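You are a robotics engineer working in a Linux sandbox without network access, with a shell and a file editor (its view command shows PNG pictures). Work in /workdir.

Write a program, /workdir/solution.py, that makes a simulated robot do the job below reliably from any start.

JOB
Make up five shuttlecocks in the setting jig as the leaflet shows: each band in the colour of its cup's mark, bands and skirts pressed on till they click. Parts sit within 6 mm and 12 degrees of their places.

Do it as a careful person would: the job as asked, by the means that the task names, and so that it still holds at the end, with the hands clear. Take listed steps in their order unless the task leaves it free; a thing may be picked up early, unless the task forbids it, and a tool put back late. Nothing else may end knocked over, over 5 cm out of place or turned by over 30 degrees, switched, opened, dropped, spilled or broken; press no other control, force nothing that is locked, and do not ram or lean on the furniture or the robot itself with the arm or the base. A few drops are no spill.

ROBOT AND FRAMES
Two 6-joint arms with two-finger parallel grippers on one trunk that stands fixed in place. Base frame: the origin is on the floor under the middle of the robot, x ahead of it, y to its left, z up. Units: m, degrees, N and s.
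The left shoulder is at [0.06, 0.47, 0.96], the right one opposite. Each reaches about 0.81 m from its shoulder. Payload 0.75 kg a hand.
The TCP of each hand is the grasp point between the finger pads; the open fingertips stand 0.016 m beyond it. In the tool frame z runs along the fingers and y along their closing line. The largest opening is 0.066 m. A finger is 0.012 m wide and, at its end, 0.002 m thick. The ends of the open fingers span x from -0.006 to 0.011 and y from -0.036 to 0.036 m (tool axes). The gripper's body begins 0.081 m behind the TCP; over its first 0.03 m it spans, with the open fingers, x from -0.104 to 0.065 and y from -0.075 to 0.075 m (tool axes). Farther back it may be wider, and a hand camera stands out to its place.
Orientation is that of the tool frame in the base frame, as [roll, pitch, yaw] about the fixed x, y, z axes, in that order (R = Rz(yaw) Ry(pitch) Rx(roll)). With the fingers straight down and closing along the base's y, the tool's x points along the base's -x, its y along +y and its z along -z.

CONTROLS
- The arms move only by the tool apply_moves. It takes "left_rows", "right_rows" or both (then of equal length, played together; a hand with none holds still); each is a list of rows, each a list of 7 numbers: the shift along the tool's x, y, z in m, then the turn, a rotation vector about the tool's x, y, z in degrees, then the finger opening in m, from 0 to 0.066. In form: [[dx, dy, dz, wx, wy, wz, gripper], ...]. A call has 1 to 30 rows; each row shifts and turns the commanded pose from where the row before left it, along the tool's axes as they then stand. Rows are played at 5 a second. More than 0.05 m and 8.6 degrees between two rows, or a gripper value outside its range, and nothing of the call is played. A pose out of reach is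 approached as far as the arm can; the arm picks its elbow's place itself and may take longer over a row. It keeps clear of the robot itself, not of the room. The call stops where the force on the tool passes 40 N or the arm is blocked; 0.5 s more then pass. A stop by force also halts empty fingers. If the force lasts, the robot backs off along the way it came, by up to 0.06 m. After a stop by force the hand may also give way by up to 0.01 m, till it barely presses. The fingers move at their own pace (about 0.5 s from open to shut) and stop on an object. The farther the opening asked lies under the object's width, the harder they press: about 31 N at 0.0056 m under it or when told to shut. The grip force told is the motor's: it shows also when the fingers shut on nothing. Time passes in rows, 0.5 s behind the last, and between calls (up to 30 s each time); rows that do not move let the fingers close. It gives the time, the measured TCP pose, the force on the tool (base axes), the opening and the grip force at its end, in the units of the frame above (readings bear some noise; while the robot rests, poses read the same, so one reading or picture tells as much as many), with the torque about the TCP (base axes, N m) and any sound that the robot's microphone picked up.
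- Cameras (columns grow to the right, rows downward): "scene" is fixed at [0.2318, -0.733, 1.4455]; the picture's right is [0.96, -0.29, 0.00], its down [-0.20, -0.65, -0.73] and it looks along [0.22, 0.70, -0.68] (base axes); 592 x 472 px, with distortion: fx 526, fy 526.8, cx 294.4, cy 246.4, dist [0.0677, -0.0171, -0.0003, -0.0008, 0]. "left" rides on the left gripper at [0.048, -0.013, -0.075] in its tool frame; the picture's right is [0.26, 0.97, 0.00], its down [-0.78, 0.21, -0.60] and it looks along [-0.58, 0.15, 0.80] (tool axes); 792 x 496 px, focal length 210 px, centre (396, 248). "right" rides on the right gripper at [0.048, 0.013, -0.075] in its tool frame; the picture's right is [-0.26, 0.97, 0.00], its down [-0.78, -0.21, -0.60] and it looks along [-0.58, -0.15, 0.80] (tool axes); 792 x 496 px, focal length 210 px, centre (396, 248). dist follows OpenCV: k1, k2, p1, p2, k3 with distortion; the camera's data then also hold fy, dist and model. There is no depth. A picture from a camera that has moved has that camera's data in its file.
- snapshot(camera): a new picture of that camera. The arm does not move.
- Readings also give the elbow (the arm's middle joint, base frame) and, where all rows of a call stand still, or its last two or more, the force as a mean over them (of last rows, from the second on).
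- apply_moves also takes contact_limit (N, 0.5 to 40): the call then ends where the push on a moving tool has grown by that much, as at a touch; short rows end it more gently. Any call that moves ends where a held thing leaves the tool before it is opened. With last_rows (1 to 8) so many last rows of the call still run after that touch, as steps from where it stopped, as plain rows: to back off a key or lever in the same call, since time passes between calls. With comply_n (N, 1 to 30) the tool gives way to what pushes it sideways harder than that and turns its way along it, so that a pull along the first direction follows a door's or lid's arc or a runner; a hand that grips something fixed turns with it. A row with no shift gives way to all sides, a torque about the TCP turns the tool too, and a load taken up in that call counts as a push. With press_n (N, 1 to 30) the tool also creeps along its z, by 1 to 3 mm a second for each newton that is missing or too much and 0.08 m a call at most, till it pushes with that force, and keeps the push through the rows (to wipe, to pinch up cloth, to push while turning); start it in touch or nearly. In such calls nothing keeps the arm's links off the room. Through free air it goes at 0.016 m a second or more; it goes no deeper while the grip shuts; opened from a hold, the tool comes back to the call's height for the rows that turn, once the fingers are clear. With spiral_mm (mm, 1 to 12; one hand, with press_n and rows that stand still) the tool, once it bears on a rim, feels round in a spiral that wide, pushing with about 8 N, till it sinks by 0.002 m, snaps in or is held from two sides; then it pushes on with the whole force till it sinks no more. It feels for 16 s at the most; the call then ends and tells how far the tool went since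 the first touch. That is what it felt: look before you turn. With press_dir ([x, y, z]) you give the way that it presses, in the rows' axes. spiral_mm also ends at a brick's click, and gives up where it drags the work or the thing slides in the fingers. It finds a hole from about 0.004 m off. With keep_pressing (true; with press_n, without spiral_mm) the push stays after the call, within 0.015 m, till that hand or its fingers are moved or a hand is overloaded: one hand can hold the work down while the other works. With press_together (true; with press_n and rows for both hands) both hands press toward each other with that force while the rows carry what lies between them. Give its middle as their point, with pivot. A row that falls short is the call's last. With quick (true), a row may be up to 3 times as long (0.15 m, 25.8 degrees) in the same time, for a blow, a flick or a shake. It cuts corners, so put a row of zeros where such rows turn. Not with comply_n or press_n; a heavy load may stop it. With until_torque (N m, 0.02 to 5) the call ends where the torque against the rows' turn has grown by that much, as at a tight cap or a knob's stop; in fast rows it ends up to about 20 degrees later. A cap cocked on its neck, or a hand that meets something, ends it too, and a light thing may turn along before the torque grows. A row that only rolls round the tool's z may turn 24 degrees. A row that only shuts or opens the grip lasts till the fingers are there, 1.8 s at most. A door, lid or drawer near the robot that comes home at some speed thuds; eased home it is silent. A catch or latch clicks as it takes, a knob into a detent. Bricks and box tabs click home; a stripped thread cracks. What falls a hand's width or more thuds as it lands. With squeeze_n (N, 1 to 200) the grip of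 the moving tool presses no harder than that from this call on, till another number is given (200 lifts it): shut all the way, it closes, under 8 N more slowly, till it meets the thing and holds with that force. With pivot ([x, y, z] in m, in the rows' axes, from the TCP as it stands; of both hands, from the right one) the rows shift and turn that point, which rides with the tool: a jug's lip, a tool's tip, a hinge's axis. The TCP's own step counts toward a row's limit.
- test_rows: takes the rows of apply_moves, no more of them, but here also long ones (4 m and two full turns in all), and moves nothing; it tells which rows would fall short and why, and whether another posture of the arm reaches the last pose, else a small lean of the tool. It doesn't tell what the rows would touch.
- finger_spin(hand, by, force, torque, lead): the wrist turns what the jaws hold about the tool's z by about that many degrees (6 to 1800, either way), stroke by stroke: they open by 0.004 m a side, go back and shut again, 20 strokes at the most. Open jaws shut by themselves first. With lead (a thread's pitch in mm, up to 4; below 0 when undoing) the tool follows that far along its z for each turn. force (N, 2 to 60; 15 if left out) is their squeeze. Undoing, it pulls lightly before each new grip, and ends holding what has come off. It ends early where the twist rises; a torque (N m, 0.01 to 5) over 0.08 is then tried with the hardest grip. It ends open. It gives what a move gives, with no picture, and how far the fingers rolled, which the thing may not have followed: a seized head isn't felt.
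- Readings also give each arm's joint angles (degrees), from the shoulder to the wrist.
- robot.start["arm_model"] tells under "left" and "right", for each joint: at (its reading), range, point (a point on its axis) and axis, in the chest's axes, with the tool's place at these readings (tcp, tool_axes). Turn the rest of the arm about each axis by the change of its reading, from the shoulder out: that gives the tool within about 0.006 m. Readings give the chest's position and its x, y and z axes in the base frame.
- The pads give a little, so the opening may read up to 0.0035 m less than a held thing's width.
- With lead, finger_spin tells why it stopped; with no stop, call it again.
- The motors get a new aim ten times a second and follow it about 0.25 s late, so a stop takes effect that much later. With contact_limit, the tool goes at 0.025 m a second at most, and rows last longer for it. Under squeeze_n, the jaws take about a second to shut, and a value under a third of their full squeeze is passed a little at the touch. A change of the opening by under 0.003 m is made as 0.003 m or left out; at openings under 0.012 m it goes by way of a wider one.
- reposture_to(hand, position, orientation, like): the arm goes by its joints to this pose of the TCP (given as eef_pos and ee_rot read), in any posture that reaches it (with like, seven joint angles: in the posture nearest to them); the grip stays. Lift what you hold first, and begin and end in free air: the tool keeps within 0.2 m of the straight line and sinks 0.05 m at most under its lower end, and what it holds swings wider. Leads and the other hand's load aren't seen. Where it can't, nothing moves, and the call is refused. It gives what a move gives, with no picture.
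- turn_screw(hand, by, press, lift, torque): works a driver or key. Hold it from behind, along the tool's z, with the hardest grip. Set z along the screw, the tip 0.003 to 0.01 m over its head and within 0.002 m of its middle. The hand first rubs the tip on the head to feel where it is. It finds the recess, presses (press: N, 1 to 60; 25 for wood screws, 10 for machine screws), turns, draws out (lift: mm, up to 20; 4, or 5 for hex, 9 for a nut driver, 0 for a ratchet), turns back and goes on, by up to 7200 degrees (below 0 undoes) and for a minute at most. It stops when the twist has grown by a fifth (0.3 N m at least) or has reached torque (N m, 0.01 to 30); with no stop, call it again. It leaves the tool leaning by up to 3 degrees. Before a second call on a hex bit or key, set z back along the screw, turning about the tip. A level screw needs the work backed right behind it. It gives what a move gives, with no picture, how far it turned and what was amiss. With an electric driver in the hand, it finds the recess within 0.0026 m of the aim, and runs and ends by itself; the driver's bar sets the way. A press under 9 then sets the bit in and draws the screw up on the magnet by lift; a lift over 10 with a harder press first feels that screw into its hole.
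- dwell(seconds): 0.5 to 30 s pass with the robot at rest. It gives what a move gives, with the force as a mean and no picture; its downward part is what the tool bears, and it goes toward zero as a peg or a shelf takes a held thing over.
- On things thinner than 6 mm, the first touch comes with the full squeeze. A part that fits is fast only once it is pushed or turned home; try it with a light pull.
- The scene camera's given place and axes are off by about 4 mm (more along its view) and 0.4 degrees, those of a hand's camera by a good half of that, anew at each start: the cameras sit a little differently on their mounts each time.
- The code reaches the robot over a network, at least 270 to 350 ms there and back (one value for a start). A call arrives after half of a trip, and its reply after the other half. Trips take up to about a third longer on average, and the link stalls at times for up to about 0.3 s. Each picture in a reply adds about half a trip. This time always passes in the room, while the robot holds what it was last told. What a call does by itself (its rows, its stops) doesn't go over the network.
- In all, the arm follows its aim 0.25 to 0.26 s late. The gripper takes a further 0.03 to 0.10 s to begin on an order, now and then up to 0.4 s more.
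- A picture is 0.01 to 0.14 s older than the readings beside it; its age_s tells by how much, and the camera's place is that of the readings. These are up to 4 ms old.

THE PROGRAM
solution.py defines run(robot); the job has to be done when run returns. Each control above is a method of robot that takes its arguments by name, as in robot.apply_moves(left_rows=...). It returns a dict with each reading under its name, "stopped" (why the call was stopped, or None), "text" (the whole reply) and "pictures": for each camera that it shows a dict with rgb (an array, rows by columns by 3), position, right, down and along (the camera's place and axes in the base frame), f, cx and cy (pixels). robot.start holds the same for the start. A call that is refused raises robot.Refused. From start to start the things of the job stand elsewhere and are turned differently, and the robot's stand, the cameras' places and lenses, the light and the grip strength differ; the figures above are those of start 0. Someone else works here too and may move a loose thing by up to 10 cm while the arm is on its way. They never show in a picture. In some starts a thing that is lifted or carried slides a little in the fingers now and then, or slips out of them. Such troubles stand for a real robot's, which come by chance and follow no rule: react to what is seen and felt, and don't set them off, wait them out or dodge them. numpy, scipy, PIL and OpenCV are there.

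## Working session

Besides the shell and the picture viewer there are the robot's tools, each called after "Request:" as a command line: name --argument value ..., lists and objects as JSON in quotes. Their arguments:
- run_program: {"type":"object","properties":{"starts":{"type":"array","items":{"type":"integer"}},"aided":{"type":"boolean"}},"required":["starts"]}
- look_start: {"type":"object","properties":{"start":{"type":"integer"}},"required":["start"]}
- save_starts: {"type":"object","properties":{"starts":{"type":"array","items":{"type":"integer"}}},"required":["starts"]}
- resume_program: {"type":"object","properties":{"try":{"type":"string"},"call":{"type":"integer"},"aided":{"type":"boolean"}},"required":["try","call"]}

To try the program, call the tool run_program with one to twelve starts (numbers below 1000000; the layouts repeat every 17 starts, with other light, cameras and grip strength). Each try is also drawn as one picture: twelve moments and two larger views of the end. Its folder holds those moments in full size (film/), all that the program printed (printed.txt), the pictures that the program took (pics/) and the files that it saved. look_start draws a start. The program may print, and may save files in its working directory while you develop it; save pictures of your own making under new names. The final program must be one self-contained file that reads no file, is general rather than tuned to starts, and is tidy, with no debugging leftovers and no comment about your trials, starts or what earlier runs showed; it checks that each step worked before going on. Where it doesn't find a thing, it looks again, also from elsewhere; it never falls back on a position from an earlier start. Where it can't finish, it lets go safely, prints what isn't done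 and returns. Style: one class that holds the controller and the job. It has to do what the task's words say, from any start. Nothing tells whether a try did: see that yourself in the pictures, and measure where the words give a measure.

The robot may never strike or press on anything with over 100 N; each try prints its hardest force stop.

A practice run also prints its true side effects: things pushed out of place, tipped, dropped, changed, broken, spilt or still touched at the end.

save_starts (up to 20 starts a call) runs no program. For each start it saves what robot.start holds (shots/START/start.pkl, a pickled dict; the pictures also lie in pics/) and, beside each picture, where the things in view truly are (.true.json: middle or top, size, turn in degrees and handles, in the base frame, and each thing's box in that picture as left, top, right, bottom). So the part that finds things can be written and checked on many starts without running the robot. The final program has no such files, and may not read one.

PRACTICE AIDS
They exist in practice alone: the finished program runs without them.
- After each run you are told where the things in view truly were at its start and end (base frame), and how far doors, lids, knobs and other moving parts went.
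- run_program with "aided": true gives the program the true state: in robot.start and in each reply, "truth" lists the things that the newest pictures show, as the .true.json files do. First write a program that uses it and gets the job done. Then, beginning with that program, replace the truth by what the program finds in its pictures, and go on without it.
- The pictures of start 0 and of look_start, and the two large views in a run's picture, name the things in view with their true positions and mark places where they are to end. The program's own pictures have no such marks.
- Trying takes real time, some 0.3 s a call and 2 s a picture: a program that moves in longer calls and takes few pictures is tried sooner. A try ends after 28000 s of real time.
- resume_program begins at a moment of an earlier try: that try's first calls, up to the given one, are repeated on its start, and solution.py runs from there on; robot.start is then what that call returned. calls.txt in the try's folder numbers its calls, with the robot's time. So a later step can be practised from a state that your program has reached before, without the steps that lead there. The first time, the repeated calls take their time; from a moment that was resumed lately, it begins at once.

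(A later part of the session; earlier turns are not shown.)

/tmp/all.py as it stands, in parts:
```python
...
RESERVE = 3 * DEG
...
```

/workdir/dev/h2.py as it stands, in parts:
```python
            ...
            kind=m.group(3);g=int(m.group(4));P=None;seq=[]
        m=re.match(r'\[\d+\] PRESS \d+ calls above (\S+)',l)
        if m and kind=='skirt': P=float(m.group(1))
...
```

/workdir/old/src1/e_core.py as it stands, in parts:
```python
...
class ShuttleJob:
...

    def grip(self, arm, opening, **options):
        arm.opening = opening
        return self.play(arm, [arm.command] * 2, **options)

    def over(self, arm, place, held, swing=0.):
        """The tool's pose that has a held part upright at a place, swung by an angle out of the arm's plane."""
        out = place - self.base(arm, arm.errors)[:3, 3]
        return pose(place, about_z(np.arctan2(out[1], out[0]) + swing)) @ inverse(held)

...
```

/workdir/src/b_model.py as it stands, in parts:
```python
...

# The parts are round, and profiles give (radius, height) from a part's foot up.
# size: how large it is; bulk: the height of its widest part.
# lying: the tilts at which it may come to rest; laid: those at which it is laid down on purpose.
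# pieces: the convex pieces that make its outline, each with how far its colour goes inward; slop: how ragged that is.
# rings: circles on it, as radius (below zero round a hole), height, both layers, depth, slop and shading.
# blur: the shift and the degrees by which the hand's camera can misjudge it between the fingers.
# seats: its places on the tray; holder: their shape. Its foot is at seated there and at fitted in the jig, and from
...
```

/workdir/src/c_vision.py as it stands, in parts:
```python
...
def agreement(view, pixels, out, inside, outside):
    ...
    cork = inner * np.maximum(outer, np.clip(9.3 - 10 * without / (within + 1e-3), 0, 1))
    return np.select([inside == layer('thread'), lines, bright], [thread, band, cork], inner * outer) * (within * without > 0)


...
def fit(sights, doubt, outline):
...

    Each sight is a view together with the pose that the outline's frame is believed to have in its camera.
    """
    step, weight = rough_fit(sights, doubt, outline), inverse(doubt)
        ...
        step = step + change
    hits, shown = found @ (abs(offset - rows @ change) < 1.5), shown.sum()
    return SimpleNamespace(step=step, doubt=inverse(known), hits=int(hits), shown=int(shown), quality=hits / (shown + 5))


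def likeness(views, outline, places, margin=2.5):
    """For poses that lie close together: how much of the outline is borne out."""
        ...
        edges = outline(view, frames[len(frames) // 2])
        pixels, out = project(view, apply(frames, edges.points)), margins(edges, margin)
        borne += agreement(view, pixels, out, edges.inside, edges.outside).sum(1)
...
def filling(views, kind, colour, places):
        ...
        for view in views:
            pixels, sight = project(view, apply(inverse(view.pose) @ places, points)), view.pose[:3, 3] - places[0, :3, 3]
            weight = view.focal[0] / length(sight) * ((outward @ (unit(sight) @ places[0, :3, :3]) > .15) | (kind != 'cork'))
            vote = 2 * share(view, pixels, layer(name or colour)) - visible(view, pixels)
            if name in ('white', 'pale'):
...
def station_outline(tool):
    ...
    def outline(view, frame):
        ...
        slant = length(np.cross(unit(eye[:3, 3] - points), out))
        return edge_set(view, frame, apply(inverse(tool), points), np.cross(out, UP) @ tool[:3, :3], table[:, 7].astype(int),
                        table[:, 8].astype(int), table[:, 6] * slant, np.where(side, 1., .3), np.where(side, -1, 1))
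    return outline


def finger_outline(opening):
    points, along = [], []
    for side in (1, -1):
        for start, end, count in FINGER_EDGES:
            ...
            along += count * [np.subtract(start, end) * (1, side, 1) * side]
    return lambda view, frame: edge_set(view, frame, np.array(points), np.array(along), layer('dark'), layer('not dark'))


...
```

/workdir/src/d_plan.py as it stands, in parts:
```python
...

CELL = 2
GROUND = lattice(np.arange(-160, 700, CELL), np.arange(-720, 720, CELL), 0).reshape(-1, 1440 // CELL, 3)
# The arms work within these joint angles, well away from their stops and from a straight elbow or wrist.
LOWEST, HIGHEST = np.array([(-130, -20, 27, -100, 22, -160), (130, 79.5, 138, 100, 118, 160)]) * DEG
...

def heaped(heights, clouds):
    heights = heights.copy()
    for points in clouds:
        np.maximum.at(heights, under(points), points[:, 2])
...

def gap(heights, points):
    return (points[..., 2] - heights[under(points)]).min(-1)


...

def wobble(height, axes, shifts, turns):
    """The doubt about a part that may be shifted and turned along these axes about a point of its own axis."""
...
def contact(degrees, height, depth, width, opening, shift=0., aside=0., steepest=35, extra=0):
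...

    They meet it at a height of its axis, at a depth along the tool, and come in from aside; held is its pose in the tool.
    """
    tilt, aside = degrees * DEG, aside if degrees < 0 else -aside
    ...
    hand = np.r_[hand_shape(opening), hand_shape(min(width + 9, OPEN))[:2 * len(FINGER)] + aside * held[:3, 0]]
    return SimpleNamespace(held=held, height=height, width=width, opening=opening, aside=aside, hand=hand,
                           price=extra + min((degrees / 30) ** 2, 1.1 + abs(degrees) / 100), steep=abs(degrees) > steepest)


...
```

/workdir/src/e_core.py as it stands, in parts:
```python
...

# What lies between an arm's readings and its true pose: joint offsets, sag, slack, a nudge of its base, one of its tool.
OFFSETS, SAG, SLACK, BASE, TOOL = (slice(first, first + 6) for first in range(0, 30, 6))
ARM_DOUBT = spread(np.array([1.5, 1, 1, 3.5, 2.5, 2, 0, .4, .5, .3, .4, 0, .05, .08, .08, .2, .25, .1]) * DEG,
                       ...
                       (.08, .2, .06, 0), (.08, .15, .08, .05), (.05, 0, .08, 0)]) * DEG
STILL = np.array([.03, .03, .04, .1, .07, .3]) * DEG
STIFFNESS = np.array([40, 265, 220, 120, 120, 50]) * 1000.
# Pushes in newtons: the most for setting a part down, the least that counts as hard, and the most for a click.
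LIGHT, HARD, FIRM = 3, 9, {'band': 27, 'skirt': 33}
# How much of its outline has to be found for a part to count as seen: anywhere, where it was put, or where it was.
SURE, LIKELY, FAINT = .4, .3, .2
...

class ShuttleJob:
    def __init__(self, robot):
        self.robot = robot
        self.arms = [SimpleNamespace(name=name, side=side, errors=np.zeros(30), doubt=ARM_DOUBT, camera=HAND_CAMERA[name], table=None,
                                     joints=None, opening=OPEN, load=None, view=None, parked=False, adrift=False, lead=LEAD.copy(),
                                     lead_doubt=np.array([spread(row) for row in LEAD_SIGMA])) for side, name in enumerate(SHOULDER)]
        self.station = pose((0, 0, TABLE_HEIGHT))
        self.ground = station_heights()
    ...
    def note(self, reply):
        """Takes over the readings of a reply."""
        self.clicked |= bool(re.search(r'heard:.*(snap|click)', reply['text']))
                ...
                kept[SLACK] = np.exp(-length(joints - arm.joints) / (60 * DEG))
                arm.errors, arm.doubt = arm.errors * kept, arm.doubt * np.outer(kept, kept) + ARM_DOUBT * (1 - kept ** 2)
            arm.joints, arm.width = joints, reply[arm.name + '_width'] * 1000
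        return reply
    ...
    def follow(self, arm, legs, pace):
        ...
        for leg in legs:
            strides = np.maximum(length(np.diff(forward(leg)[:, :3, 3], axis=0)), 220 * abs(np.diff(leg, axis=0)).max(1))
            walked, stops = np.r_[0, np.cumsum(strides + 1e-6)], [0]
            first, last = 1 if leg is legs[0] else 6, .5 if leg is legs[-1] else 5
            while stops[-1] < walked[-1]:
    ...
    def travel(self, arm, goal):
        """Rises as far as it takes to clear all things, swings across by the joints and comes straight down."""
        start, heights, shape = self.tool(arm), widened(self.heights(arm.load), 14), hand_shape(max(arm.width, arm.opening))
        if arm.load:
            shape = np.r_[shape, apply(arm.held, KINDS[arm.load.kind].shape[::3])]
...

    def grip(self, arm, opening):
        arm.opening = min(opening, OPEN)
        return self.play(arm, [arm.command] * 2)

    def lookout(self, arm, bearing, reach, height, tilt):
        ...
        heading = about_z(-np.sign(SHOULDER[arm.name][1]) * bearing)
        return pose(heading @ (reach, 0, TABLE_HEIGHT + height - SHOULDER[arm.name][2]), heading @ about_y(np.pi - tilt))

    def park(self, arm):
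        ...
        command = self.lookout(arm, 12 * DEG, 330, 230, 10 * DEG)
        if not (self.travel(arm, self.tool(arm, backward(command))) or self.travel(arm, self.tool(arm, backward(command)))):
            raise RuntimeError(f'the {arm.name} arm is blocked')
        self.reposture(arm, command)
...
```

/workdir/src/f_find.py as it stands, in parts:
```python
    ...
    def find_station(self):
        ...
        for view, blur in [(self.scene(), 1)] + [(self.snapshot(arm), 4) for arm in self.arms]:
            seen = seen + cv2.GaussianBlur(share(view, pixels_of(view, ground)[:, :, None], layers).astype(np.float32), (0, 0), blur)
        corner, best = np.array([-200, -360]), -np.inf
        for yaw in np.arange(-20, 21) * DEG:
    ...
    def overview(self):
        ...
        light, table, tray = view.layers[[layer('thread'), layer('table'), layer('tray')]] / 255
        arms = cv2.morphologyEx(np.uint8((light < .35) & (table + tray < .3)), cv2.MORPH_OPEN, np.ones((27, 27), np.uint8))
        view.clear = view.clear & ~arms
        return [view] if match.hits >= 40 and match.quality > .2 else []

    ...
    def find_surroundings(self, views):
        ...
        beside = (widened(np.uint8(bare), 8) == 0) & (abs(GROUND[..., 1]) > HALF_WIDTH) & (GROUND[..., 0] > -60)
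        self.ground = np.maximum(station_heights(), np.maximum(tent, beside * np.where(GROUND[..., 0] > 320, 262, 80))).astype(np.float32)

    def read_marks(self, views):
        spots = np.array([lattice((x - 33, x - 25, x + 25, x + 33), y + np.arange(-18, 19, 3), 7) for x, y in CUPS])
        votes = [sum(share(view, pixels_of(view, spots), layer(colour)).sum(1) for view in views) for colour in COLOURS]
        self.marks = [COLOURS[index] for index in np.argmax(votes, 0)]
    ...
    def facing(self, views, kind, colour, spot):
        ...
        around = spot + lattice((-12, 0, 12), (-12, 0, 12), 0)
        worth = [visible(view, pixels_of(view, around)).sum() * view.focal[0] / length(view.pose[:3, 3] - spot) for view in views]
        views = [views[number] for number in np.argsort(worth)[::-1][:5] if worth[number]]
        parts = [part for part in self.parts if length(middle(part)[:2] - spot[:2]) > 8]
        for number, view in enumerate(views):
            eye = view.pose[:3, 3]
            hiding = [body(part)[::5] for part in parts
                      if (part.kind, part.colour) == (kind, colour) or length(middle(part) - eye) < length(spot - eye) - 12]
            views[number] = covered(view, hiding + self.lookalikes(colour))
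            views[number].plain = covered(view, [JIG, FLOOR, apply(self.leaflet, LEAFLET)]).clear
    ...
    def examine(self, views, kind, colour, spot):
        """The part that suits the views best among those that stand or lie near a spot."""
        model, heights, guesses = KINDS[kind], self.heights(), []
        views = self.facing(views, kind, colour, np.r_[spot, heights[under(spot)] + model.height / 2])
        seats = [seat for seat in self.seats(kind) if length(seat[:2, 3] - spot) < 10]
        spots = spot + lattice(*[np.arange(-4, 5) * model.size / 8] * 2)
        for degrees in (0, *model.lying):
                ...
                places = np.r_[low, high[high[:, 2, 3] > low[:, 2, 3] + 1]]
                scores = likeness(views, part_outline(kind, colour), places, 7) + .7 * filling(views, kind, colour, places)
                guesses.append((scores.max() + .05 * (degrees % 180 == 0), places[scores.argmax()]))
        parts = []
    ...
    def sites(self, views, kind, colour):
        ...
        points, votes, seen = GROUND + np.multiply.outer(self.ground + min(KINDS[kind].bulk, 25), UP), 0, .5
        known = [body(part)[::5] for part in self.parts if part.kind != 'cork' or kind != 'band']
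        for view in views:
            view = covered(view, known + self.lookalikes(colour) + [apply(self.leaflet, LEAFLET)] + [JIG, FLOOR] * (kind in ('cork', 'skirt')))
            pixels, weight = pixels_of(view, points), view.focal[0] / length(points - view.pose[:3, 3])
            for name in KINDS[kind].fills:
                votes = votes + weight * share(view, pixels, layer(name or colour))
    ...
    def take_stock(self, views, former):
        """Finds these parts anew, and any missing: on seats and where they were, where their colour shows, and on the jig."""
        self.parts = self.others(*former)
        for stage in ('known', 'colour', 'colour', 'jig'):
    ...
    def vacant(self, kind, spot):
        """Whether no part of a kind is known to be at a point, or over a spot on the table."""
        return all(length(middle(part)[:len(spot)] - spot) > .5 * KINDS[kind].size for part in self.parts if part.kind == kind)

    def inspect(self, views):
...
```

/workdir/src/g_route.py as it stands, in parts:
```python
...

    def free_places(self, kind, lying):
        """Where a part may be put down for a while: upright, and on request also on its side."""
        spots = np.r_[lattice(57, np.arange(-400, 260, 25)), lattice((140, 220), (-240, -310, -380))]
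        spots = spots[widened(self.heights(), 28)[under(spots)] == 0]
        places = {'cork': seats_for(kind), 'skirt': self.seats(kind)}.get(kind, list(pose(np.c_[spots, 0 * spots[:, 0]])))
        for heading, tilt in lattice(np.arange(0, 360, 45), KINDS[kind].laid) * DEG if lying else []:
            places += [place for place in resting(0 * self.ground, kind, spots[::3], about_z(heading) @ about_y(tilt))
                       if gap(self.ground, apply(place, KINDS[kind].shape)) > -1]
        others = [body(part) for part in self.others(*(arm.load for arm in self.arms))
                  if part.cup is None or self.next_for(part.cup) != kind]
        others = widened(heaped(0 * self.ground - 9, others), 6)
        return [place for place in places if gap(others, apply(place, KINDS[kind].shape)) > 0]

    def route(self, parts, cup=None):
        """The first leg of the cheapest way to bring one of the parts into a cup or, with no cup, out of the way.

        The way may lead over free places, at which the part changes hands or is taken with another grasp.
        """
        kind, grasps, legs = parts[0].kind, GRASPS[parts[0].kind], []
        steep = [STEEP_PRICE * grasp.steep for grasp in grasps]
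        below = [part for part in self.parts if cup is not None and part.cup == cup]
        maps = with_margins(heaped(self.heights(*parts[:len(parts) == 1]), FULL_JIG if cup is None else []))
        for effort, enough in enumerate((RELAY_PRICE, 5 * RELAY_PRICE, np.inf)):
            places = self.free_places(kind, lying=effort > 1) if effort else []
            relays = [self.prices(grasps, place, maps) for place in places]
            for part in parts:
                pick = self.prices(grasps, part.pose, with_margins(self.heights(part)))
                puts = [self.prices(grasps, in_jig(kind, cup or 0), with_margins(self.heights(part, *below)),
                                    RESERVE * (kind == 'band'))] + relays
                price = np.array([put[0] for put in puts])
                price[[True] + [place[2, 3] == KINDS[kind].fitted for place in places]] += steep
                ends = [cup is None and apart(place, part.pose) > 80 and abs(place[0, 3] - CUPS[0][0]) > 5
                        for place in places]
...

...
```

```bash
cd /workdir/dev && export OMP_NUM_THREADS=1 && python - <<'E'
from ed import sub
A,B,C,D,E,F,G,H=['../src/'+n+'.py' for n in 'a_geom b_model c_vision d_plan e_core f_find g_route h_work'.split()]
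sub(C,"""    return np.select([inside == layer('thread'), lines, bright], [thread, band, cork], inner * outer) * (within * without > 0)
""","""    suits = np.select([inside == layer('thread'), lines, bright], [thread, band, cork], inner * outer)
    return suits * (within * without > 0)
""")
sub(C,"""    hits, shown = found @ (abs(offset - rows @ change) < 1.5), shown.sum()
    return SimpleNamespace(step=step, doubt=inverse(known), hits=int(hits), shown=int(shown), quality=hits / (shown + 5))
""","""    hits, shown = int(found @ (abs(offset - rows @ change) < 1.5)), shown.sum()
    return SimpleNamespace(step=step, doubt=inverse(known), hits=hits, shown=int(shown), quality=hits / (shown + 5))
""")
sub(C,"""    Each sight is a view together with the pose that the outline's frame is believed to have in its camera.
""","""    Each sight is a view together with the pose that the outline's frame is believed to have in its camera. Of the
    outline's points that the views ought to have shown, hits were found; quality is their share.
""")
sub(C,"""            pixels, sight = project(view, apply(inverse(view.pose) @ places, points)), view.pose[:3, 3] - places[0, :3, 3]
            weight = view.focal[0] / length(sight) * ((outward @ (unit(sight) @ places[0, :3, :3]) > .15) | (kind != 'cork'))
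""","""            pixels = project(view, apply(inverse(view.pose) @ places, points))
            sight = view.pose[:3, 3] - places[0, :3, 3]
            facing = (outward @ (unit(sight) @ places[0, :3, :3]) > .15) | (kind != 'cork')
            weight = view.focal[0] / length(sight) * facing
""")
sub(C,"""        return edge_set(view, frame, apply(inverse(tool), points), np.cross(out, UP) @ tool[:3, :3], table[:, 7].astype(int),
                        table[:, 8].astype(int), table[:, 6] * slant, np.where(side, 1., .3), np.where(side, -1, 1))
""","""        return edge_set(view, frame, apply(inverse(tool), points), np.cross(out, UP) @ tool[:3, :3],
                        *table[:, 7:].T.astype(int), table[:, 6] * slant, np.where(side, 1., .3), np.where(side, -1, 1))
""")
sub(C,"""    return lambda view, frame: edge_set(view, frame, np.array(points), np.array(along), layer('dark'), layer('not dark'))
""","""    points, along = np.array(points), np.array(along)
    return lambda view, frame: edge_set(view, frame, points, along, layer('dark'), layer('not dark'))
""")
sub(C,"""def finger_outline(opening):
""","""def finger_outline(opening):
    \"\"\"The fingers' edges as they ride on the tool.\"\"\"
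""")
sub(D,"""    They meet it at a height of its axis, at a depth along the tool, and come in from aside; held is its pose in the tool.
""","""    They meet it at a height of its axis and at a depth along the tool, where it has a width. They come in from aside
    with an opening; held is the part's pose in the tool.
""")
sub(D,"""    return SimpleNamespace(held=held, height=height, width=width, opening=opening, aside=aside, hand=hand,
                           price=extra + min((degrees / 30) ** 2, 1.1 + abs(degrees) / 100), steep=abs(degrees) > steepest)
""","""    price = extra + min((degrees / 30) ** 2, 1.1 + abs(degrees) / 100)
    return SimpleNamespace(held=held, height=height, width=width, opening=opening, aside=aside, hand=hand,
                           price=price, steep=abs(degrees) > steepest)
""")
sub(D,"""CELL = 2
""","""# Height maps have square cells this wide; GROUND holds their places on the table.
CELL = 2
""")
sub(D,"""def heaped(heights, clouds):
""","""def heaped(heights, clouds):
    \"\"\"A height map with sets of points added to it.\"\"\"
""")
sub(D,"""def gap(heights, points):
""","""def gap(heights, points):
    \"\"\"How far points can sink before one of them meets a height map.\"\"\"
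""")
sub(B,"""# blur: the shift""","""# fills: for each of its colours, circles that lie well within that colour.
# blur: the shift""")
sub(B,"""# lying: the tilts""","""# colour: the layer that it shows in; where rings and fills name none, it is a band's own colour.
# lying: the tilts""")
sub(B,"""# The parts are round, and""","""# A part has a kind, a colour if it is a band, a pose, and a cup once it is fitted.
# The parts are round, and""")

sub(E,"""# What lies between an arm's readings and its true pose: joint offsets, sag, slack, a nudge of its base, one of its tool.
""","""# What lies between an arm's readings and its true pose: joint offsets, sag, slack, and nudges of its base and tool.
""")
sub(E,"""STILL = np""","""# A joint that has less than this to go counts as standing still.
STILL = np""")
sub(E,"""STIFFNESS = np""","""# The joints' torque, in N mm, for each radian by which the command leads them.
STIFFNESS = np""")
sub(E,"""# How much of its outline""","""# Squeezes in newtons: the one with which the fingers meet a part, and the one that sets them no limit.
GENTLE, UNLIMITED = 6, 200
# How much of its outline""")
sub(E,"""class ShuttleJob:
    def __init__(self, robot):
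        self.robot = robot
        self.arms = [SimpleNamespace(name=name, side=side, errors=np.zeros(30), doubt=ARM_DOUBT, camera=HAND_CAMERA[name], table=None,
                                     joints=None, opening=OPEN, load=None, view=None, parked=False, adrift=False, lead=LEAD.copy(),
                                     lead_doubt=np.array([spread(row) for row in LEAD_SIGMA])) for side, name in enumerate(SHOULDER)]
""","""def new_arm(side, name):
    \"\"\"All that is known about an arm. It is adrift from a move that is cut short until its command is set anew.\"\"\"
    return SimpleNamespace(
        name=name, side=side, joints=None, width=OPEN, command=None, opening=OPEN, trim=np.zeros(3),
        errors=np.zeros(30), doubt=ARM_DOUBT, lead=LEAD.copy(), lead_doubt=np.array([*map(spread, LEAD_SIGMA)]),
        camera=HAND_CAMERA[name], table=None, view=None, load=None, grasp=None, held=None, parked=False, adrift=False)


class ShuttleJob:
    \"\"\"Guides the arms by the hands' cameras, keeps track of the parts and works through the leaflet.\"\"\"

    def __init__(self, robot):
        self.robot = robot
        self.arms = [new_arm(side, name) for side, name in enumerate(SHOULDER)]
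""")
sub(E,"""                arm.errors, arm.doubt = arm.errors * kept, arm.doubt * np.outer(kept, kept) + ARM_DOUBT * (1 - kept ** 2)
""","""                arm.errors = arm.errors * kept
                arm.doubt = arm.doubt * np.outer(kept, kept) + ARM_DOUBT * (1 - kept ** 2)
""")
sub(E,'''"""Takes over the readings of a reply."""''','''"""Takes over the readings of a reply; what is known of an arm's slack fades as it moves."""''')
sub(E,"""            strides = np.maximum(length(np.diff(forward(leg)[:, :3, 3], axis=0)), 220 * abs(np.diff(leg, axis=0)).max(1))
            walked, stops = np.r_[0, np.cumsum(strides + 1e-6)], [0]
""","""            shifts, turns = length(np.diff(forward(leg)[:, :3, 3], axis=0)), abs(np.diff(leg, axis=0)).max(1)
            walked, stops = np.r_[0, np.cumsum(np.maximum(shifts, 220 * turns) + 1e-6)], [0]
""")
sub(E,"""        start, heights, shape = self.tool(arm), widened(self.heights(arm.load), 14), hand_shape(max(arm.width, arm.opening))
""","""        start, heights = self.tool(arm), widened(self.heights(arm.load), 14)
        shape = hand_shape(max(arm.width, arm.opening))
""")
sub(E,"""    def grip(self, arm, opening):
        arm.opening = min(opening, OPEN)
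        return self.play(arm, [arm.command] * 2)
""","""    def grip(self, arm, opening, **options):
        arm.opening = min(opening, OPEN)
        return self.play(arm, [arm.command] * 2, **options)

    def shut(self, arm):
        \"\"\"Shuts the fingers slowly, and squeezes fully only once they have met the part.\"\"\"
        return all([self.grip(arm, 0, squeeze_n=squeeze) for squeeze in (GENTLE, UNLIMITED)])
""")
sub(E,"""        return pose(heading @ (reach, 0, TABLE_HEIGHT + height - SHOULDER[arm.name][2]), heading @ about_y(np.pi - tilt))
""","""        place = heading @ (reach, 0, TABLE_HEIGHT + height - SHOULDER[arm.name][2])
        return pose(place, heading @ about_y(np.pi - tilt))
""")
sub(E,"""        if not (self.travel(arm, self.tool(arm, backward(command))) or self.travel(arm, self.tool(arm, backward(command)))):
""","""        if not any(self.travel(arm, self.tool(arm, backward(command))) for _ in range(2)):
""")
sub(H,"ready and self.grip(arm, 0) and","ready and self.shut(arm) and")

sub(F,"""            seen = seen + cv2.GaussianBlur(share(view, pixels_of(view, ground)[:, :, None], layers).astype(np.float32), (0, 0), blur)
""","""            from_above = share(view, pixels_of(view, ground)[:, :, None], layers)
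            seen = seen + cv2.GaussianBlur(np.float32(from_above), (0, 0), blur)
""")
sub(F,"""        arms = cv2.morphologyEx(np.uint8((light < .35) & (table + tray < .3)), cv2.MORPH_OPEN, np.ones((27, 27), np.uint8))
        view.clear = view.clear & ~arms
""","""        dark = np.uint8((light < .35) & (table + tray < .3))
        arms = cv2.morphologyEx(dark, cv2.MORPH_OPEN, np.ones((27, 27), np.uint8))
        view.clear = view.clear & ~arms
""")
sub(F,"""        self.ground = np.maximum(station_heights(), np.maximum(tent, beside * np.where(GROUND[..., 0] > 320, 262, 80))).astype(np.float32)
""","""        clutter = beside * np.where(GROUND[..., 0] > 320, 262, 80)
        self.ground = np.float32(np.max([station_heights(), tent, clutter], 0))
""")
sub(F,"""    def read_marks(self, views):
""","""    def read_marks(self, views):
        \"\"\"Finds the colour of each cup's mark.\"\"\"
""")
sub(F,"""        worth = [visible(view, pixels_of(view, around)).sum() * view.focal[0] / length(view.pose[:3, 3] - spot) for view in views]
""","""        worth = [visible(view, pixels_of(view, around)).sum() * view.focal[0] / length(view.pose[:3, 3] - spot)
                 for view in views]
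""")
sub(F,"""            hiding = [body(part)[::5] for part in parts
                      if (part.kind, part.colour) == (kind, colour) or length(middle(part) - eye) < length(spot - eye) - 12]
""","""            hiding = [body(part)[::5] for part in parts if (part.kind, part.colour) == (kind, colour)
                      or length(middle(part) - eye) < length(spot - eye) - 12]
""")
sub(F,"""                scores = likeness(views, part_outline(kind, colour), places, 7) + .7 * filling(views, kind, colour, places)
""","""                scores = likeness(views, part_outline(kind, colour), places) + .7 * filling(views, kind, colour, places)
""")
sub(C,"def likeness(views, outline, places, margin=2.5):","def likeness(views, outline, places):")
sub(C,"apply(frames, edges.points)), margins(edges, margin)","apply(frames, edges.points)), margins(edges, 7)")
sub(F,"""        known = [body(part)[::5] for part in self.parts if part.kind != 'cork' or kind != 'band']
        for view in views:
            view = covered(view, known + self.lookalikes(colour) + [apply(self.leaflet, LEAFLET)] + [JIG, FLOOR] * (kind in ('cork', 'skirt')))
""","""        known = [body(part)[::5] for part in self.parts if part.kind != 'cork' or kind != 'band']
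        known += self.lookalikes(colour) + [apply(self.leaflet, LEAFLET)] + [JIG, FLOOR] * (kind in ('cork', 'skirt'))
        for view in views:
            view = covered(view, known)
""")
sub(F,'''        """The part that suits the views best among those that stand or lie near a spot."""
''','''        """The part that suits the views best among those that stand or lie near a spot.

        Its merit ranks the poses that it may have; its sureness tells whether it is there at all.
        """
''')
sub(F,'''        """Finds these parts anew, and any missing: on seats and where they were, where their colour shows, and on the jig."""
''','''        """Finds these parts anew, and any that are missing.

        It looks on the seats and where they were, then where their colour shows, and last all over the pale jig.
        """
''')
sub(F,"""        return all(length(middle(part)[:len(spot)] - spot) > .5 * KINDS[kind].size for part in self.parts if part.kind == kind)
""","""        return all(length(middle(part)[:len(spot)] - spot) > KINDS[kind].size / 2
                   for part in self.parts if part.kind == kind)
""")

s=open(G).read();a=s.index("    def free_places");b=s.index("    def open_route")
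s=s[:a]+'''    def free_places(self, kind, lying):
        """Where a part may be put down for a while: upright, and on request also on its side."""
        spots = SPARE_SPOTS[widened(self.heights(), 28)[under(SPARE_SPOTS)] == 0]
        standing = list(pose(np.c_[spots, np.zeros(len(spots))]))
        places = {'cork': seats_for(kind), 'skirt': self.seats(kind)}.get(kind, standing)
        for heading, tilt in lattice(np.arange(0, 360, 45), KINDS[kind].laid) * DEG if lying else []:
            places += [place for place in resting(0 * self.ground, kind, spots[::3], about_z(heading) @ about_y(tilt))
                       if gap(self.ground, apply(place, KINDS[kind].shape)) > -1]
        others = [body(part) for part in self.others(*(arm.load for arm in self.arms))
                  if part.cup is None or self.next_for(part.cup) != kind]
        others = widened(heaped(0 * self.ground - 9, others), 6)
        return [place for place in places if gap(others, apply(place, KINDS[kind].shape)) > 0]

    def first_leg(self, part, cup, places, relays):
        """The first leg of a part's cheapest way. Its stops are the cup and free places, whose prices are in relays."""
        kind, grasps = part.kind, GRASPS[part.kind]
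        below = [other for other in self.parts if cup is not None and other.cup == cup]
        pick_price, pick_tools = self.prices(grasps, part.pose, with_margins(self.heights(part)))
        home = self.prices(grasps, in_jig(kind, cup or 0), with_margins(self.heights(part, *below)),
                           RESERVE * (kind == 'band'))
        price, tools = map(np.array, zip(home, *relays))
        in_cups = [True] + [place[2, 3] == KINDS[kind].fitted for place in places]
        price[in_cups] += [STEEP_PRICE * grasp.steep for grasp in grasps]
        if cup is None:
            ahead = np.array([np.inf] + [nuisance(part, place) for place in places])
        else:
            ahead = np.array([0] + [np.inf] * len(places))
        for _ in range(4):
            holding = (price + ahead[:, None, None]).min(0)
            ahead = np.minimum(ahead, (price + holding).min((1, 2)) + RELAY_PRICE)
        total = pick_price + price + ahead[:, None, None] - part.pose[1, 3] / 400
        stop, side, hold = np.unravel_index(total.argmin(), total.shape)
        return SimpleNamespace(part=part, arm=self.arms[side], grasp=grasps[hold], tool=pick_tools[side, hold],
                               place=tools[stop, side, hold] @ grasps[hold].held, cup=None if stop else cup,
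                               price=total.min())

    def route(self, parts, cup=None):
        """The first leg of the cheapest way to bring one of the parts into a cup or, with no cup, out of the way.

        The way may lead over free places, at which the part changes hands or is taken with another grasp.
        """
        kind = parts[0].kind
        heights = self.heights(*parts) if len(parts) == 1 else self.heights()
        maps = with_margins(heaped(heights, FULL_JIG if cup is None else []))
        for effort, enough in enumerate((RELAY_PRICE, 5 * RELAY_PRICE, np.inf)):
            places = self.free_places(kind, lying=effort > 1) if effort else []
            relays = [self.prices(GRASPS[kind], place, maps) for place in places]
            best = min((self.first_leg(part, cup, places, relays) for part in parts), key=lambda leg: leg.price)
            if best.price < enough:
                return best
        return None

'''+s[b:]
open(G,'w').write(s)
sub(D,"""def wobble(""",'''def nuisance(part, place):
    """The price of leaving a part at a place to have it out of the way; that is far from where it is, and in no cup."""
    if apart(place, part.pose) > 80 and abs(place[0, 3] - CUPS[0][0]) > 5:
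        return 600 / length(place[:2, 3] - np.mean(CUPS, 0))
    return np.inf


def wobble(''')
sub(D,"""# The arms work within""","""# Where there may be room to put a part down: between the trays and the jig, and to the jig's right.
SPARE_SPOTS = np.r_[lattice(57, np.arange(-400, 260, 25)), lattice((140, 220), (-240, -310, -380))]
# The arms work within""")

sub(H,"""        for _ in range(4):
            ready = ready and self.move(arm, lifted(tool, 1.5 if aside.any() else 2.5), 2) and self.descend(arm, tool, .2, .7)
""","""        for _ in range(4):
            just_above = lifted(tool, 1.5 if aside.any() else 2.5)
            ready = ready and self.move(arm, just_above, 2) and self.descend(arm, tool, .2, .7)
""")
sub(H,"""                    place = resting(heights, kind, apply(place, [KINDS[kind].bulk * UP])[:, :2], (tool @ arm.held)[:3, :3])[0]
""","""                    spots = apply(place, [KINDS[kind].bulk * UP])[:, :2]
                    place = resting(heights, kind, spots, (tool @ arm.held)[:3, :3])[0]
""")
sub(H,"""            above, push = above - sunk, push + min(push + 1, 3) if sunk < .6 else push * (sunk < 2.2 or push > LIGHT)
""","""            above -= sunk
            if sunk < .6:
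                push += min(push + 1, 3)
            elif sunk > 2.2 and push <= LIGHT:
                push = 0
""")
E
cd ..; awk 'length>120{print FILENAME":"FNR": "$0}' src/*.py; ./mk.sh x6; cd dev;  python p1.py 11 3 6 1 | sed 's/.*\(.ski0\)/\1/; s/ .cor[^ ]*//g; s/ .ban[^ ]*//g'
```

```text
Lski0/0:-1 press:0.1 Rcon(57,25)/15:6 Lcon0/8:0 Lski(130,20)/21:7 Rski4/27:2 press:0.1 Lski3/40:5 press:0.5 Lski2/21:1 press:0.9 Lski1/8:-0 press:0.3 Rcon(57,-25)/8:6 Lcon1/15:1 Rcon2/27:3 Rcon3/15:2 Rcon4/21:3
Lski0/0:-1 press:0.1 Lcon0/27:2 Lski(130,-64)/40:12 Rski4/33:3 press:0.7 Lski3/40:5 press:2.0 Lski2/21:1 press:1.0 Lski1/8:0 press:0.4 Rcon(57,-50)/21:8 Lcon1/21:1 Rcon2/48:7 Rcon3/33:6 Rcon4/15:2
Lski0/0:-1 press:0.1 Rcon0/33:3 Lski(130,104)/15:5 Rski4/15:1 press:0.0 Lski(130,104)/15:5 Rski3/15:1 press:0.0 Lski2/33:4 press:0.2 Lski1/15:0 press:0.6 Rcon1/15:2 Rcon2/8:1 Rcon3/0:1 Rcon4/0:1
Lski0/0:-1 press:0.1 Rcon(57,50)/8:5 Lcon0/8:0 Lski(130,20)/21:5 Rski4/8:1 press:0.0 Lski(130,20)/21:5 Rski3/8:1 press:0.1 Lski2/21:1 press:0.4 Lski1/8:-0 press:0.2 Rcon1/27:2 Rcon2/15:1 Rcon3/8:1 Rcon4/0:1
```

```bash
cd /workdir/dev && export OMP_NUM_THREADS=1 && timeout 570 python i1.py 024 029 031; python -c "print([(n,n%17) for n in range(163,200)])"
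```

```text
024102 L0 miss [] min 0.74 45s (skirt [ 67.4 276.2   5.3]/65 e0.0 t0)
024103 L1 miss [] min 0.74 43s
024105 L3 miss [] min 0.83 41s
024108 L6 miss [] min 0.86 42s
024109 L7 miss [] min 0.69 40s (cork [-4.  16.3 13. ]/61 e0.0 t0)
024111 L9 miss [] min 0.73 39s
024115 L13 miss [] min 0.83 38s (cork [ -1.  228.9  11. ]/0 e0.0 t0)
024118 L16 miss [] min 0.80 38s (cork [  2.2 228.9  11. ]/0 e0.0 t0)
029126 L7 miss [] min 0.67 46s (cork [-3.8 16.1 12.7]/61 e1.3 t59)
029130 L11 miss [] min 0.78 41s
029132 L13 miss [] min 0.78 42s (cork [ -1.2 228.9  11. ]/0 e0.7 t0)
029136 L0 miss [] min 0.75 48s (skirt [ 63.8 276.2   9. ]/71 e0.9 t72)
029137 L1 miss [] min 0.83 38s
029138 L2 miss [] min 0.79 38s
029142 L6 miss [] min 0.87 38s
031150 L14 miss [] min 0.78 37s
031151 L15 miss [] min 0.82 37s
031152 L16 miss [] min 0.81 39s (cork [  1.8 228.9  11. ]/0 e0.7 t0)
031153 L0 miss [] min 0.74 45s (skirt [ 63.9 276.5   8.8]/71 e0.9 t72)
031154 L1 miss [] min 0.81 39s
031157 L4 miss [] min 0.84 38s
031162 L9 miss [] min 0.70 38s
[(163, 10), (164, 11), (165, 12), (166, 13), (167, 14), (168, 15), (169, 16), (170, 0), (171, 1), (172, 2), (173, 3), (174, 4), (175, 5), (176, 6), (177, 7), (178, 8), (179, 9), (180, 10), (181, 11), (182, 12), (183, 13), (184, 14), (185, 15), (186, 16), (187, 0), (188, 1), (189, 2), (190, 3), (191, 4), (192, 5), (193, 6), (194, 7), (195, 8), (196, 9), (197, 10), (198, 11), (199, 12)]
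```

```bash
cd /workdir && cat > dev/x13.py <<'E'
del STEPS[4:]
class X1(X):
    def missing(s):
        needed = Counter(s.wanted(kind, cup) for kind in KINDS for cup in range(5))
        return needed - Counter((part.kind, part.colour) for part in s.parts)
    def go(s):
        try: s.work()
        finally: s.finish()
def run(robot): X1(robot).main()
E
./mk.sh x13
```

```text
(no output)
```

Request:
run_program --starts '[163,170]' --aided true

```text
start 163: the program ran to its end; ended at 721 s after 290 calls; force stops 0; side effects: none; picture: runs/032_start163/film.png
truly, at the start (base frame, m): blank cork middle [0.335, 0.166, 0.757], turned -90.0 degrees; setting cone middle [0.498, -0.272, 0.775], turned -47.0 degrees; blank cork middle [0.335, 0.118, 0.757], turned -90.0 degrees; setting cone middle [0.575, -0.436, 0.775], turned 16.0 degrees; blank cork middle [0.335, 0.069, 0.758], turned -96.0 degrees; setting cone middle [0.389, -0.434, 0.775], turned 85.0 degrees; blank cork middle [0.335, 0.022, 0.757], turned -90.0 degrees; setting cone middle [0.66, -0.307, 0.775], turned 166.0 degrees; blank cork middle [0.335, -0.026, 0.757], turned -90.0 degrees; setting cone middle [0.611, -0.203, 0.775], turned -107.0 degrees; green speed band middle [0.335, -0.22, 0.759], turned 90.0 degrees; glued skirt middle [0.4, 0.258, 0.781], turned 90.0 degrees; blue speed band middle [0.335, -0.124, 0.759], turned 90.0 degrees; glued skirt middle [0.49, 0.258, 0.781], turned 90.0 degrees; red speed band middle [0.335, -0.316, 0.759], turned 90.0 degrees; glued skirt middle [0.355, 0.342, 0.781], turned 90.0 degrees
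truly, at the end (base frame, m): setting cone middle [0.465, 0.138, 0.817], turned 2.0 degrees; blank cork middle [0.335, 0.118, 0.757], turned -90.0 degrees; setting cone middle [0.575, -0.436, 0.775], turned 16.0 degrees; blank cork middle [0.335, 0.069, 0.758], turned -96.0 degrees; setting cone middle [0.389, -0.434, 0.775], turned 85.0 degrees; blank cork middle [0.335, 0.022, 0.757], turned -90.0 degrees; setting cone middle [0.66, -0.307, 0.775], turned 166.0 degrees; blank cork middle [0.335, -0.026, 0.757], turned -90.0 degrees; green speed band middle [0.335, -0.22, 0.759], turned 90.0 degrees; glued skirt middle [0.4, 0.258, 0.781], turned 90.0 degrees; blue speed band middle [0.335, -0.124, 0.759], turned 90.0 degrees; glued skirt middle [0.49, 0.258, 0.781], turned 90.0 degrees; red speed band middle [0.335, -0.316, 0.759], turned 90.0 degrees; glued skirt middle [0.465, 0.138, 0.799], turned 82.0 degrees; blue speed band middle [0.335, -0.268, 0.759], turned 90.0 degrees; glued skirt middle [0.445, 0.342, 0.781], turned 90.0 degrees
All five shuttlecocks are made up.
calls 290 clock 721.1 cpu 54 real 872 MB 359

start 170: the program ran to its end; ended at 693 s after 268 calls; force stops 0; side effects: none; picture: runs/032_start170/film.png
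truly, at the start (base frame, m): blank cork middle [0.385, 0.216, 0.757], turned -90.0 degrees; setting cone middle [0.596, -0.178, 0.775], turned 155.0 degrees; blank cork middle [0.385, 0.168, 0.757], turned -90.0 degrees; setting cone middle [0.568, -0.29, 0.775], turned -10.0 degrees; blank cork middle [0.385, 0.12, 0.757], turned -90.0 degrees; setting cone middle [0.45, -0.42, 0.775], turned -102.0 degrees; blank cork middle [0.385, 0.072, 0.757], turned -90.0 degrees; setting cone middle [0.446, -0.029, 0.775], turned -48.0 degrees; blank cork middle [0.385, 0.024, 0.757], turned -90.0 degrees; setting cone middle [0.497, -0.321, 0.775], turned -50.0 degrees; green speed band middle [0.385, -0.17, 0.759], turned 90.0 degrees; glued skirt middle [0.478, 0.265, 0.76], turned 47.0 degrees; blue speed band middle [0.385, -0.074, 0.759], turned 90.0 degrees; glued skirt middle [0.54, 0.308, 0.781], turned 90.0 degrees; red speed band middle [0.385, -0.266, 0.759], turned 90.0 degrees; glued skirt middle [0.405, 0.392, 0.781], turned 90.0 degrees
truly, at the end (base frame, m): blank cork middle [0.385, 0.168, 0.757], turned -90.0 degrees; setting cone middle [0.568, -0.29, 0.775], turned -10.0 degrees; blank cork middle [0.385, 0.12, 0.757], turned -90.0 degrees; setting cone middle [0.45, -0.42, 0.775], turned -102.0 degrees; blank cork middle [0.385, 0.072, 0.757], turned -90.0 degrees; setting cone middle [0.516, 0.188, 0.817], turned -37.0 degrees; blank cork middle [0.385, 0.024, 0.757], turned -90.0 degrees; setting cone middle [0.497, -0.321, 0.775], turned -50.0 degrees; green speed band middle [0.385, -0.17, 0.759], turned 90.0 degrees; glued skirt middle [0.54, 0.308, 0.781], turned 124.0 degrees; blue speed band middle [0.385, -0.074, 0.759], turned 90.0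 degrees; glued skirt middle [0.45, 0.308, 0.781], turned 100.0 degrees; red speed band middle [0.385, -0.266, 0.759], turned 90.0 degrees; glued skirt middle [0.515, 0.188, 0.799], turned 52.0 degrees; blue speed band middle [0.385, -0.218, 0.759], turned 90.0 degrees; glued skirt middle [0.495, 0.392, 0.781], turned 90.0 degrees
All five shuttlecocks are made up.
calls 268 clock 693.2 cpu 60 real 849 MB 359
```

```bash
cd /workdir && for r in 163 170; do ./lg.sh 032_start$r | grep -B1 "grip\|TEXT STOP" | grep -v '^--\|look' | sed 's/err \[[^]]*\] //; s/LOAD.*q /LOAD q/; s/ calls above//' | cut -c1-70 | paste - - ; done | head -70; sed -n 40,50p runs/032_start163/calls.txt | tr '\n' ' '
```

```text
[44] push 0 z 39.5 F [-2. -0. 4.] w 38.1	[45] grip l 0 w 23.4 6.3 at [1.5 214.8 38.2]
[46] grip l 0 w 22.7 29.8 at [1.8 214.5 38.3]	[62] PRESS 13 -0.2 push 3 click False w 22.6
[63] grip l 35 w 34.6 0.1 at [131.3 185.7 39.7]	[76] push 0 z 32.3 F [-8. -0. 3.] w 38.1
[77] grip r 0 w 26.6 5.4 at [1.4 -120.9 32.3]	[78] grip r 0 w 25.8 30.7 at [1.4 -120.7 32.4]
[95] PRESS 14 -0.3 push 3 click False w 25.8	[96] grip r 38 w 37.4 0.1 at [61.2 75.3 16.2]
[108] push 0 z 17.0 F [12. 1. -5.] w 37.6	[109] grip l 0 w 26.9 4.5 at [59.9 75.9 16.4]
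[110] grip l 0 w 26.1 29.5 at [59.3 75.4 16.3]	[136] PRESS 23 -1.3 push 27 click False w 25.8
[137] grip l 38 w 37.8 0.0 at [130.4 187.2 40.7]	[156] PRESS TIPS 16 -0.7 push 15 click True w 22.7
[157] grip l 14 w 13.8 0.0 at [132.2 186.1 46.4]	[171] push 0 z 76.8 F [1. -0. -1.] w 65.8
[172] grip l 0 w 61.8 6.3 at [22.2 391. 76.8]	[173] grip l 0 w 61.1 31.4 at [22. 391.1 76.8]
[186] LOAD q0.5 w 60.8 true [-0.7 0.5 0.5]/0 SLID true [-0. 0.2 -0.4]/	[187] grip l 73 w 65.9 0.0 at [131.6 187. 93.7]
[207] PRESS TIPS 16 1.9 push 15 click True w 39.0	[208] grip l 24 w 24.2 0.1 at [131.3 185.7 92.2]
[220] push 0 z 73.3 F [1. -0. 0.] w 40.6	[221] grip r 0 w 16.8 7.7 at [164.1 -222.4 72.7]
[222] grip r 0 w 16.2 29.6 at [164.2 -222.1 72.8]	[239] PRESS 14 -0.8 push 3 click False w 16.2
[240] grip r 28 w 28.2 0.0 at [58.2 51.8 72.2]	[253] push 0 z 73.8 F [-6. 0. -1.] w 40.2
[254] grip l 0 w 16.6 8.5 at [58.9 48.2 76.9]	[255] grip l 0 w 16.0 30.2 at [59. 47.3 77. ]
[275] PRESS 17 -1.7 push 3 click False w 15.8	[276] grip l 28 w 27.8 0.1 at [133. 185.9 112.4]
[54] push 0 z 39.5 F [-2. 0. 3.] w 38.0	[55] grip l 0 w 23.8 7.0 at [2.5 213.6 39.4]
[56] grip l 0 w 23.0 31.1 at [2.5 213.6 39.4]	[73] PRESS 14 -0.3 push 3 click False w 23.0
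[74] grip l 35 w 35.1 0.1 at [133.2 186.1 41.5]	[86] push 0 z 34.0 F [-22. -0. 3.] w 38.2
[87] grip l 0 w 26.6 8.4 at [-1. -120.8 34.1]	[88] grip l 0 w 26.1 32.8 at [-0.5 -120.8 34.2]
[110] PRESS 18 -0.9 push 18 click True w 26.3	[111] grip l 38 w 38.2 0.1 at [128.9 189.2 42.7]
[126] push 0 z 77.5 F [-5. -0. -1.] w 66.1	[127] grip l 0 w 62.6 6.4 at [157.3 306.6 77.6]
[128] grip l 0 w 58.9 32.0 at [157.3 306.6 77.6]	[141] LOAD q0.5 w 58.9 true [-0.3 0.3 -0.1]/1 SLID true [0.4 -0.3 0. ]
[142] grip l 71 w 66.1 0.1 at [68.3 306.2 69.8]	[153] push 0 z 32.8 F [16. 0. -5.] w 66.1
[154] grip l 0 w 63.2 8.2 at [124.2 251.5 33.4]	[155] grip l 0 w 62.6 32.4 at [123.8 251.6 34.9]
[168] LOAD q0.3 w 62.6 true [-0.4 -0.2 0.9]/0 SLID true [-0.4 -0.6 1. 	[169] grip l 75 w 66.1 0.0 at [152.8 305.6 71.5]
[182] push 0 z 78.4 F [2. -0. -1.] w 66.1	[183] grip l 0 w 63.4 8.3 at [22.6 391. 78.4]
[184] grip l 0 w 56.2 32.6 at [22.7 391.6 78.6]	[198] LOAD q0.2 w 56.2 true [-0.1 -0.1 21.4]/0 
[199] grip l 68 w 66.1 0.0 at [130.5 187.5 92.6]	[219] PRESS TIPS 16 1.3 push 9 click True w 39.1
[220] grip l 24 w 23.6 0.0 at [132.7 187.2 90.1]	[234] push 0 z 72.0 F [-3. 0. -2.] w 39.6
[235] grip l 0 w 16.7 8.6 at [59.8 -27.9 71.9]	[236] grip l 0 w 16.2 28.1 at [60.1 -27.7 71.9]
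[253] PRESS 14 -1.1 push 3 click False w 16.2	[254] grip l 28 w 28.3 0.0 at [129.5 188.4 112.7]
40 118.5 s snapshot 41 123.7 s apply_moves 42 124.0 s snapshot 43 126.9 s apply_moves 44 128.6 s apply_moves 45 131.3 s apply_moves 46 132.6 s apply_moves 47 135.3 s apply_moves 48 140.4 s apply_moves 49 140.7 s snapshot 50 143.4 s apply_moves 
```

```bash
cd /workdir && cat runs/02[1-9]*/log.txt runs/031*/log.txt | awk '$2=="grip" && $4=="0" && $6>45 {printf "%d\n", $6}' | sort -n | uniq -c | tr -s ' \n' ' '; echo; ./at.sh 032_start170 176 201 130 | grep -v look; ./at.sh 032_start163 112 137 130 | grep -v look | tail -17; cd dev; python h1.py 032_start170:131,141,187,198 032_start163:176,186
```

```text
 4 58 20 59 48 60 93 61 56 62 7 63 
[176] go l at [6.5 394.4 82.7] err [0.5 -0.5 0.7] top 95 w 66.1
[177] push 0 z 80.7 err [0.1 -0.3 0.5] F [2. -0. 4.] w 66.1
[178] go l at [22.4 390.5 80. ] err [-0.2 -1. 0.5] top 81 w 66.1
[179] push 0 z 78.6 err [1. 0.1 0.4] F [1. -0. 2.] w 66.1
[180] push 0 z 78.3 err [-0. -0.7 0.1] F [3. 0. -0.] w 66.1
[181] push 0 z 78.3 err [-0. -0.7 0.3] F [2. 0. -1.] w 66.1
[182] push 0 z 78.4 err [-0. -0.6 0.4] F [2. -0. -1.] w 66.1
[183] grip l 0 w 63.4 8.3 at [22.6 391. 78.4]
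[184] grip l 0 w 56.2 32.6 at [22.7 391.6 78.6]
[185] go l at [23.2 390.6 88.4] err [0.7 -0.9 -0.1] top 89 w 56.2
[185] PUT 0 [130. 188. 25.6]/0 q [-32. 56. 52. 0. 72. 1.]
[186] go l at [132.5 186.8 117.2] err [0.1 0.3 0.9] top 160 w 56.2
[187] LOAD [14.1 0.7 7.9] [-2.1 -5.3] q 0.2 w 56.2 true [-0.5 -0.5 21.8]/0 
[188] go l at [131.3 186.3 106.6] err [-0.7 -0.6 -0.7] top 117 w 56.2
[189] push 0 z 104.8 err [1. -1.3 0.7] F [-12. -1. 0.] w 56.2
[190] push 0 z 103.4 err [0.8 -0.8 0.1] F [9. -1. -4.] w 56.2
[191] push 0 z 103.4 err [0.8 -0.8 0.3] F [9. -1. -4.] w 56.2
[192] push 0 z 103.4 err [0.1 -0.2 0.3] F [15. -1. -3.] w 56.2
[193] push 0 z 98.9 err [-2.3 -0. -3.1] F [-1. -0. -3.] w 56.2
[194] push 0 z 97.9 err [-1.1 -0.3 0.4] F [-14. -0. 1.] w 56.2
[195] push 0 z 97.4 err [0.4 0.1 0.9] F [-7. 1. 3.] w 56.2
[196] push 1 z 97.4 err [0.4 0.1 1.4] F [-6. -1. 1.] w 56.2
[197] push 3 z 92.8 err [-1.9 -0.1 -3.2] F [2. 1. 3.] w 56.2
[197] PRESS 10 calls above -4.3 push 3 click False w 56.2
[198] LOAD [14.6 1.9 7.1] [-5.2 -5.9] q 0.2 w 56.2 true [-0.1 -0.1 21.4]/0 
[199] grip l 68 w 66.1 0.0 at [130.5 187.5 92.6]
[200] go l at [131.3 187.2 127.6] err [0.8 0.2 1. ] top 127 w 66.1
[201] refine skirt [130. 188. 25.6]/0 step [-0.7 0.5 0.1] [0.7 1.4] q 0.51/256 true [0. 0. 1.9]/0
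[201] PUT ok true [0. 0. 1.9]/0
[121] push 3 z 44.0 err [0.2 0.3 -0.9] F [2. 1. -1.] w 26.1
[122] push 0 z 42.8 err [0.7 0.2 0.2] F [-14. -1. 1.] w 26.1
[123] push 0 z 42.9 err [1.3 0.2 1.5] F [14. -1. -2.] w 26.1
[124] push 1 z 42.9 err [1.2 0.2 1.4] F [15. 0. -3.] w 26.1
[125] push 3 z 42.7 err [0.7 0.1 1.2] F [16. 0. -1.] w 26.1
[126] push 6 z 42.7 err [0.2 0.4 1.4] F [-5. -1. 11.] w 26.1
[127] push 9 z 42.7 err [0.4 0.4 1.4] F [2. 1. 15.] w 26.1
[128] push 12 z 42.6 err [0.5 0.4 1.3] F [-1. 0. 17.] w 26.1
[129] push 15 z 42.1 err [0.6 0.5 0.9] F [7. 0. 20.] w 25.9
[130] push 18 z 40.3 err [0.3 0.4 -0.4] F [8. -1. 20.] w 25.9
[131] push 18 z 40.1 err [0.3 0.5 1.2] F [8. -0. 25.] w 25.8
[132] push 21 z 40.0 err [0.3 0.6 1.3] F [-5. 1. 26.] w 25.8
[133] push 24 z 40.0 err [0.2 0.6 1.4] F [-8. 1. 28.] w 25.8
[134] push 27 z 40.0 err [0.2 0.6 1.4] F [4. 2. 31.] w 25.8
[136] push 0 z 40.7 err [-0.2 -0.4 0.7] F [3. 0. -6.] w 25.8
[136] PRESS 23 calls above -1.3 push 27 click False w 25.8
[137] grip l 38 w 37.8 0.0 at [130.4 187.2 40.7]
```

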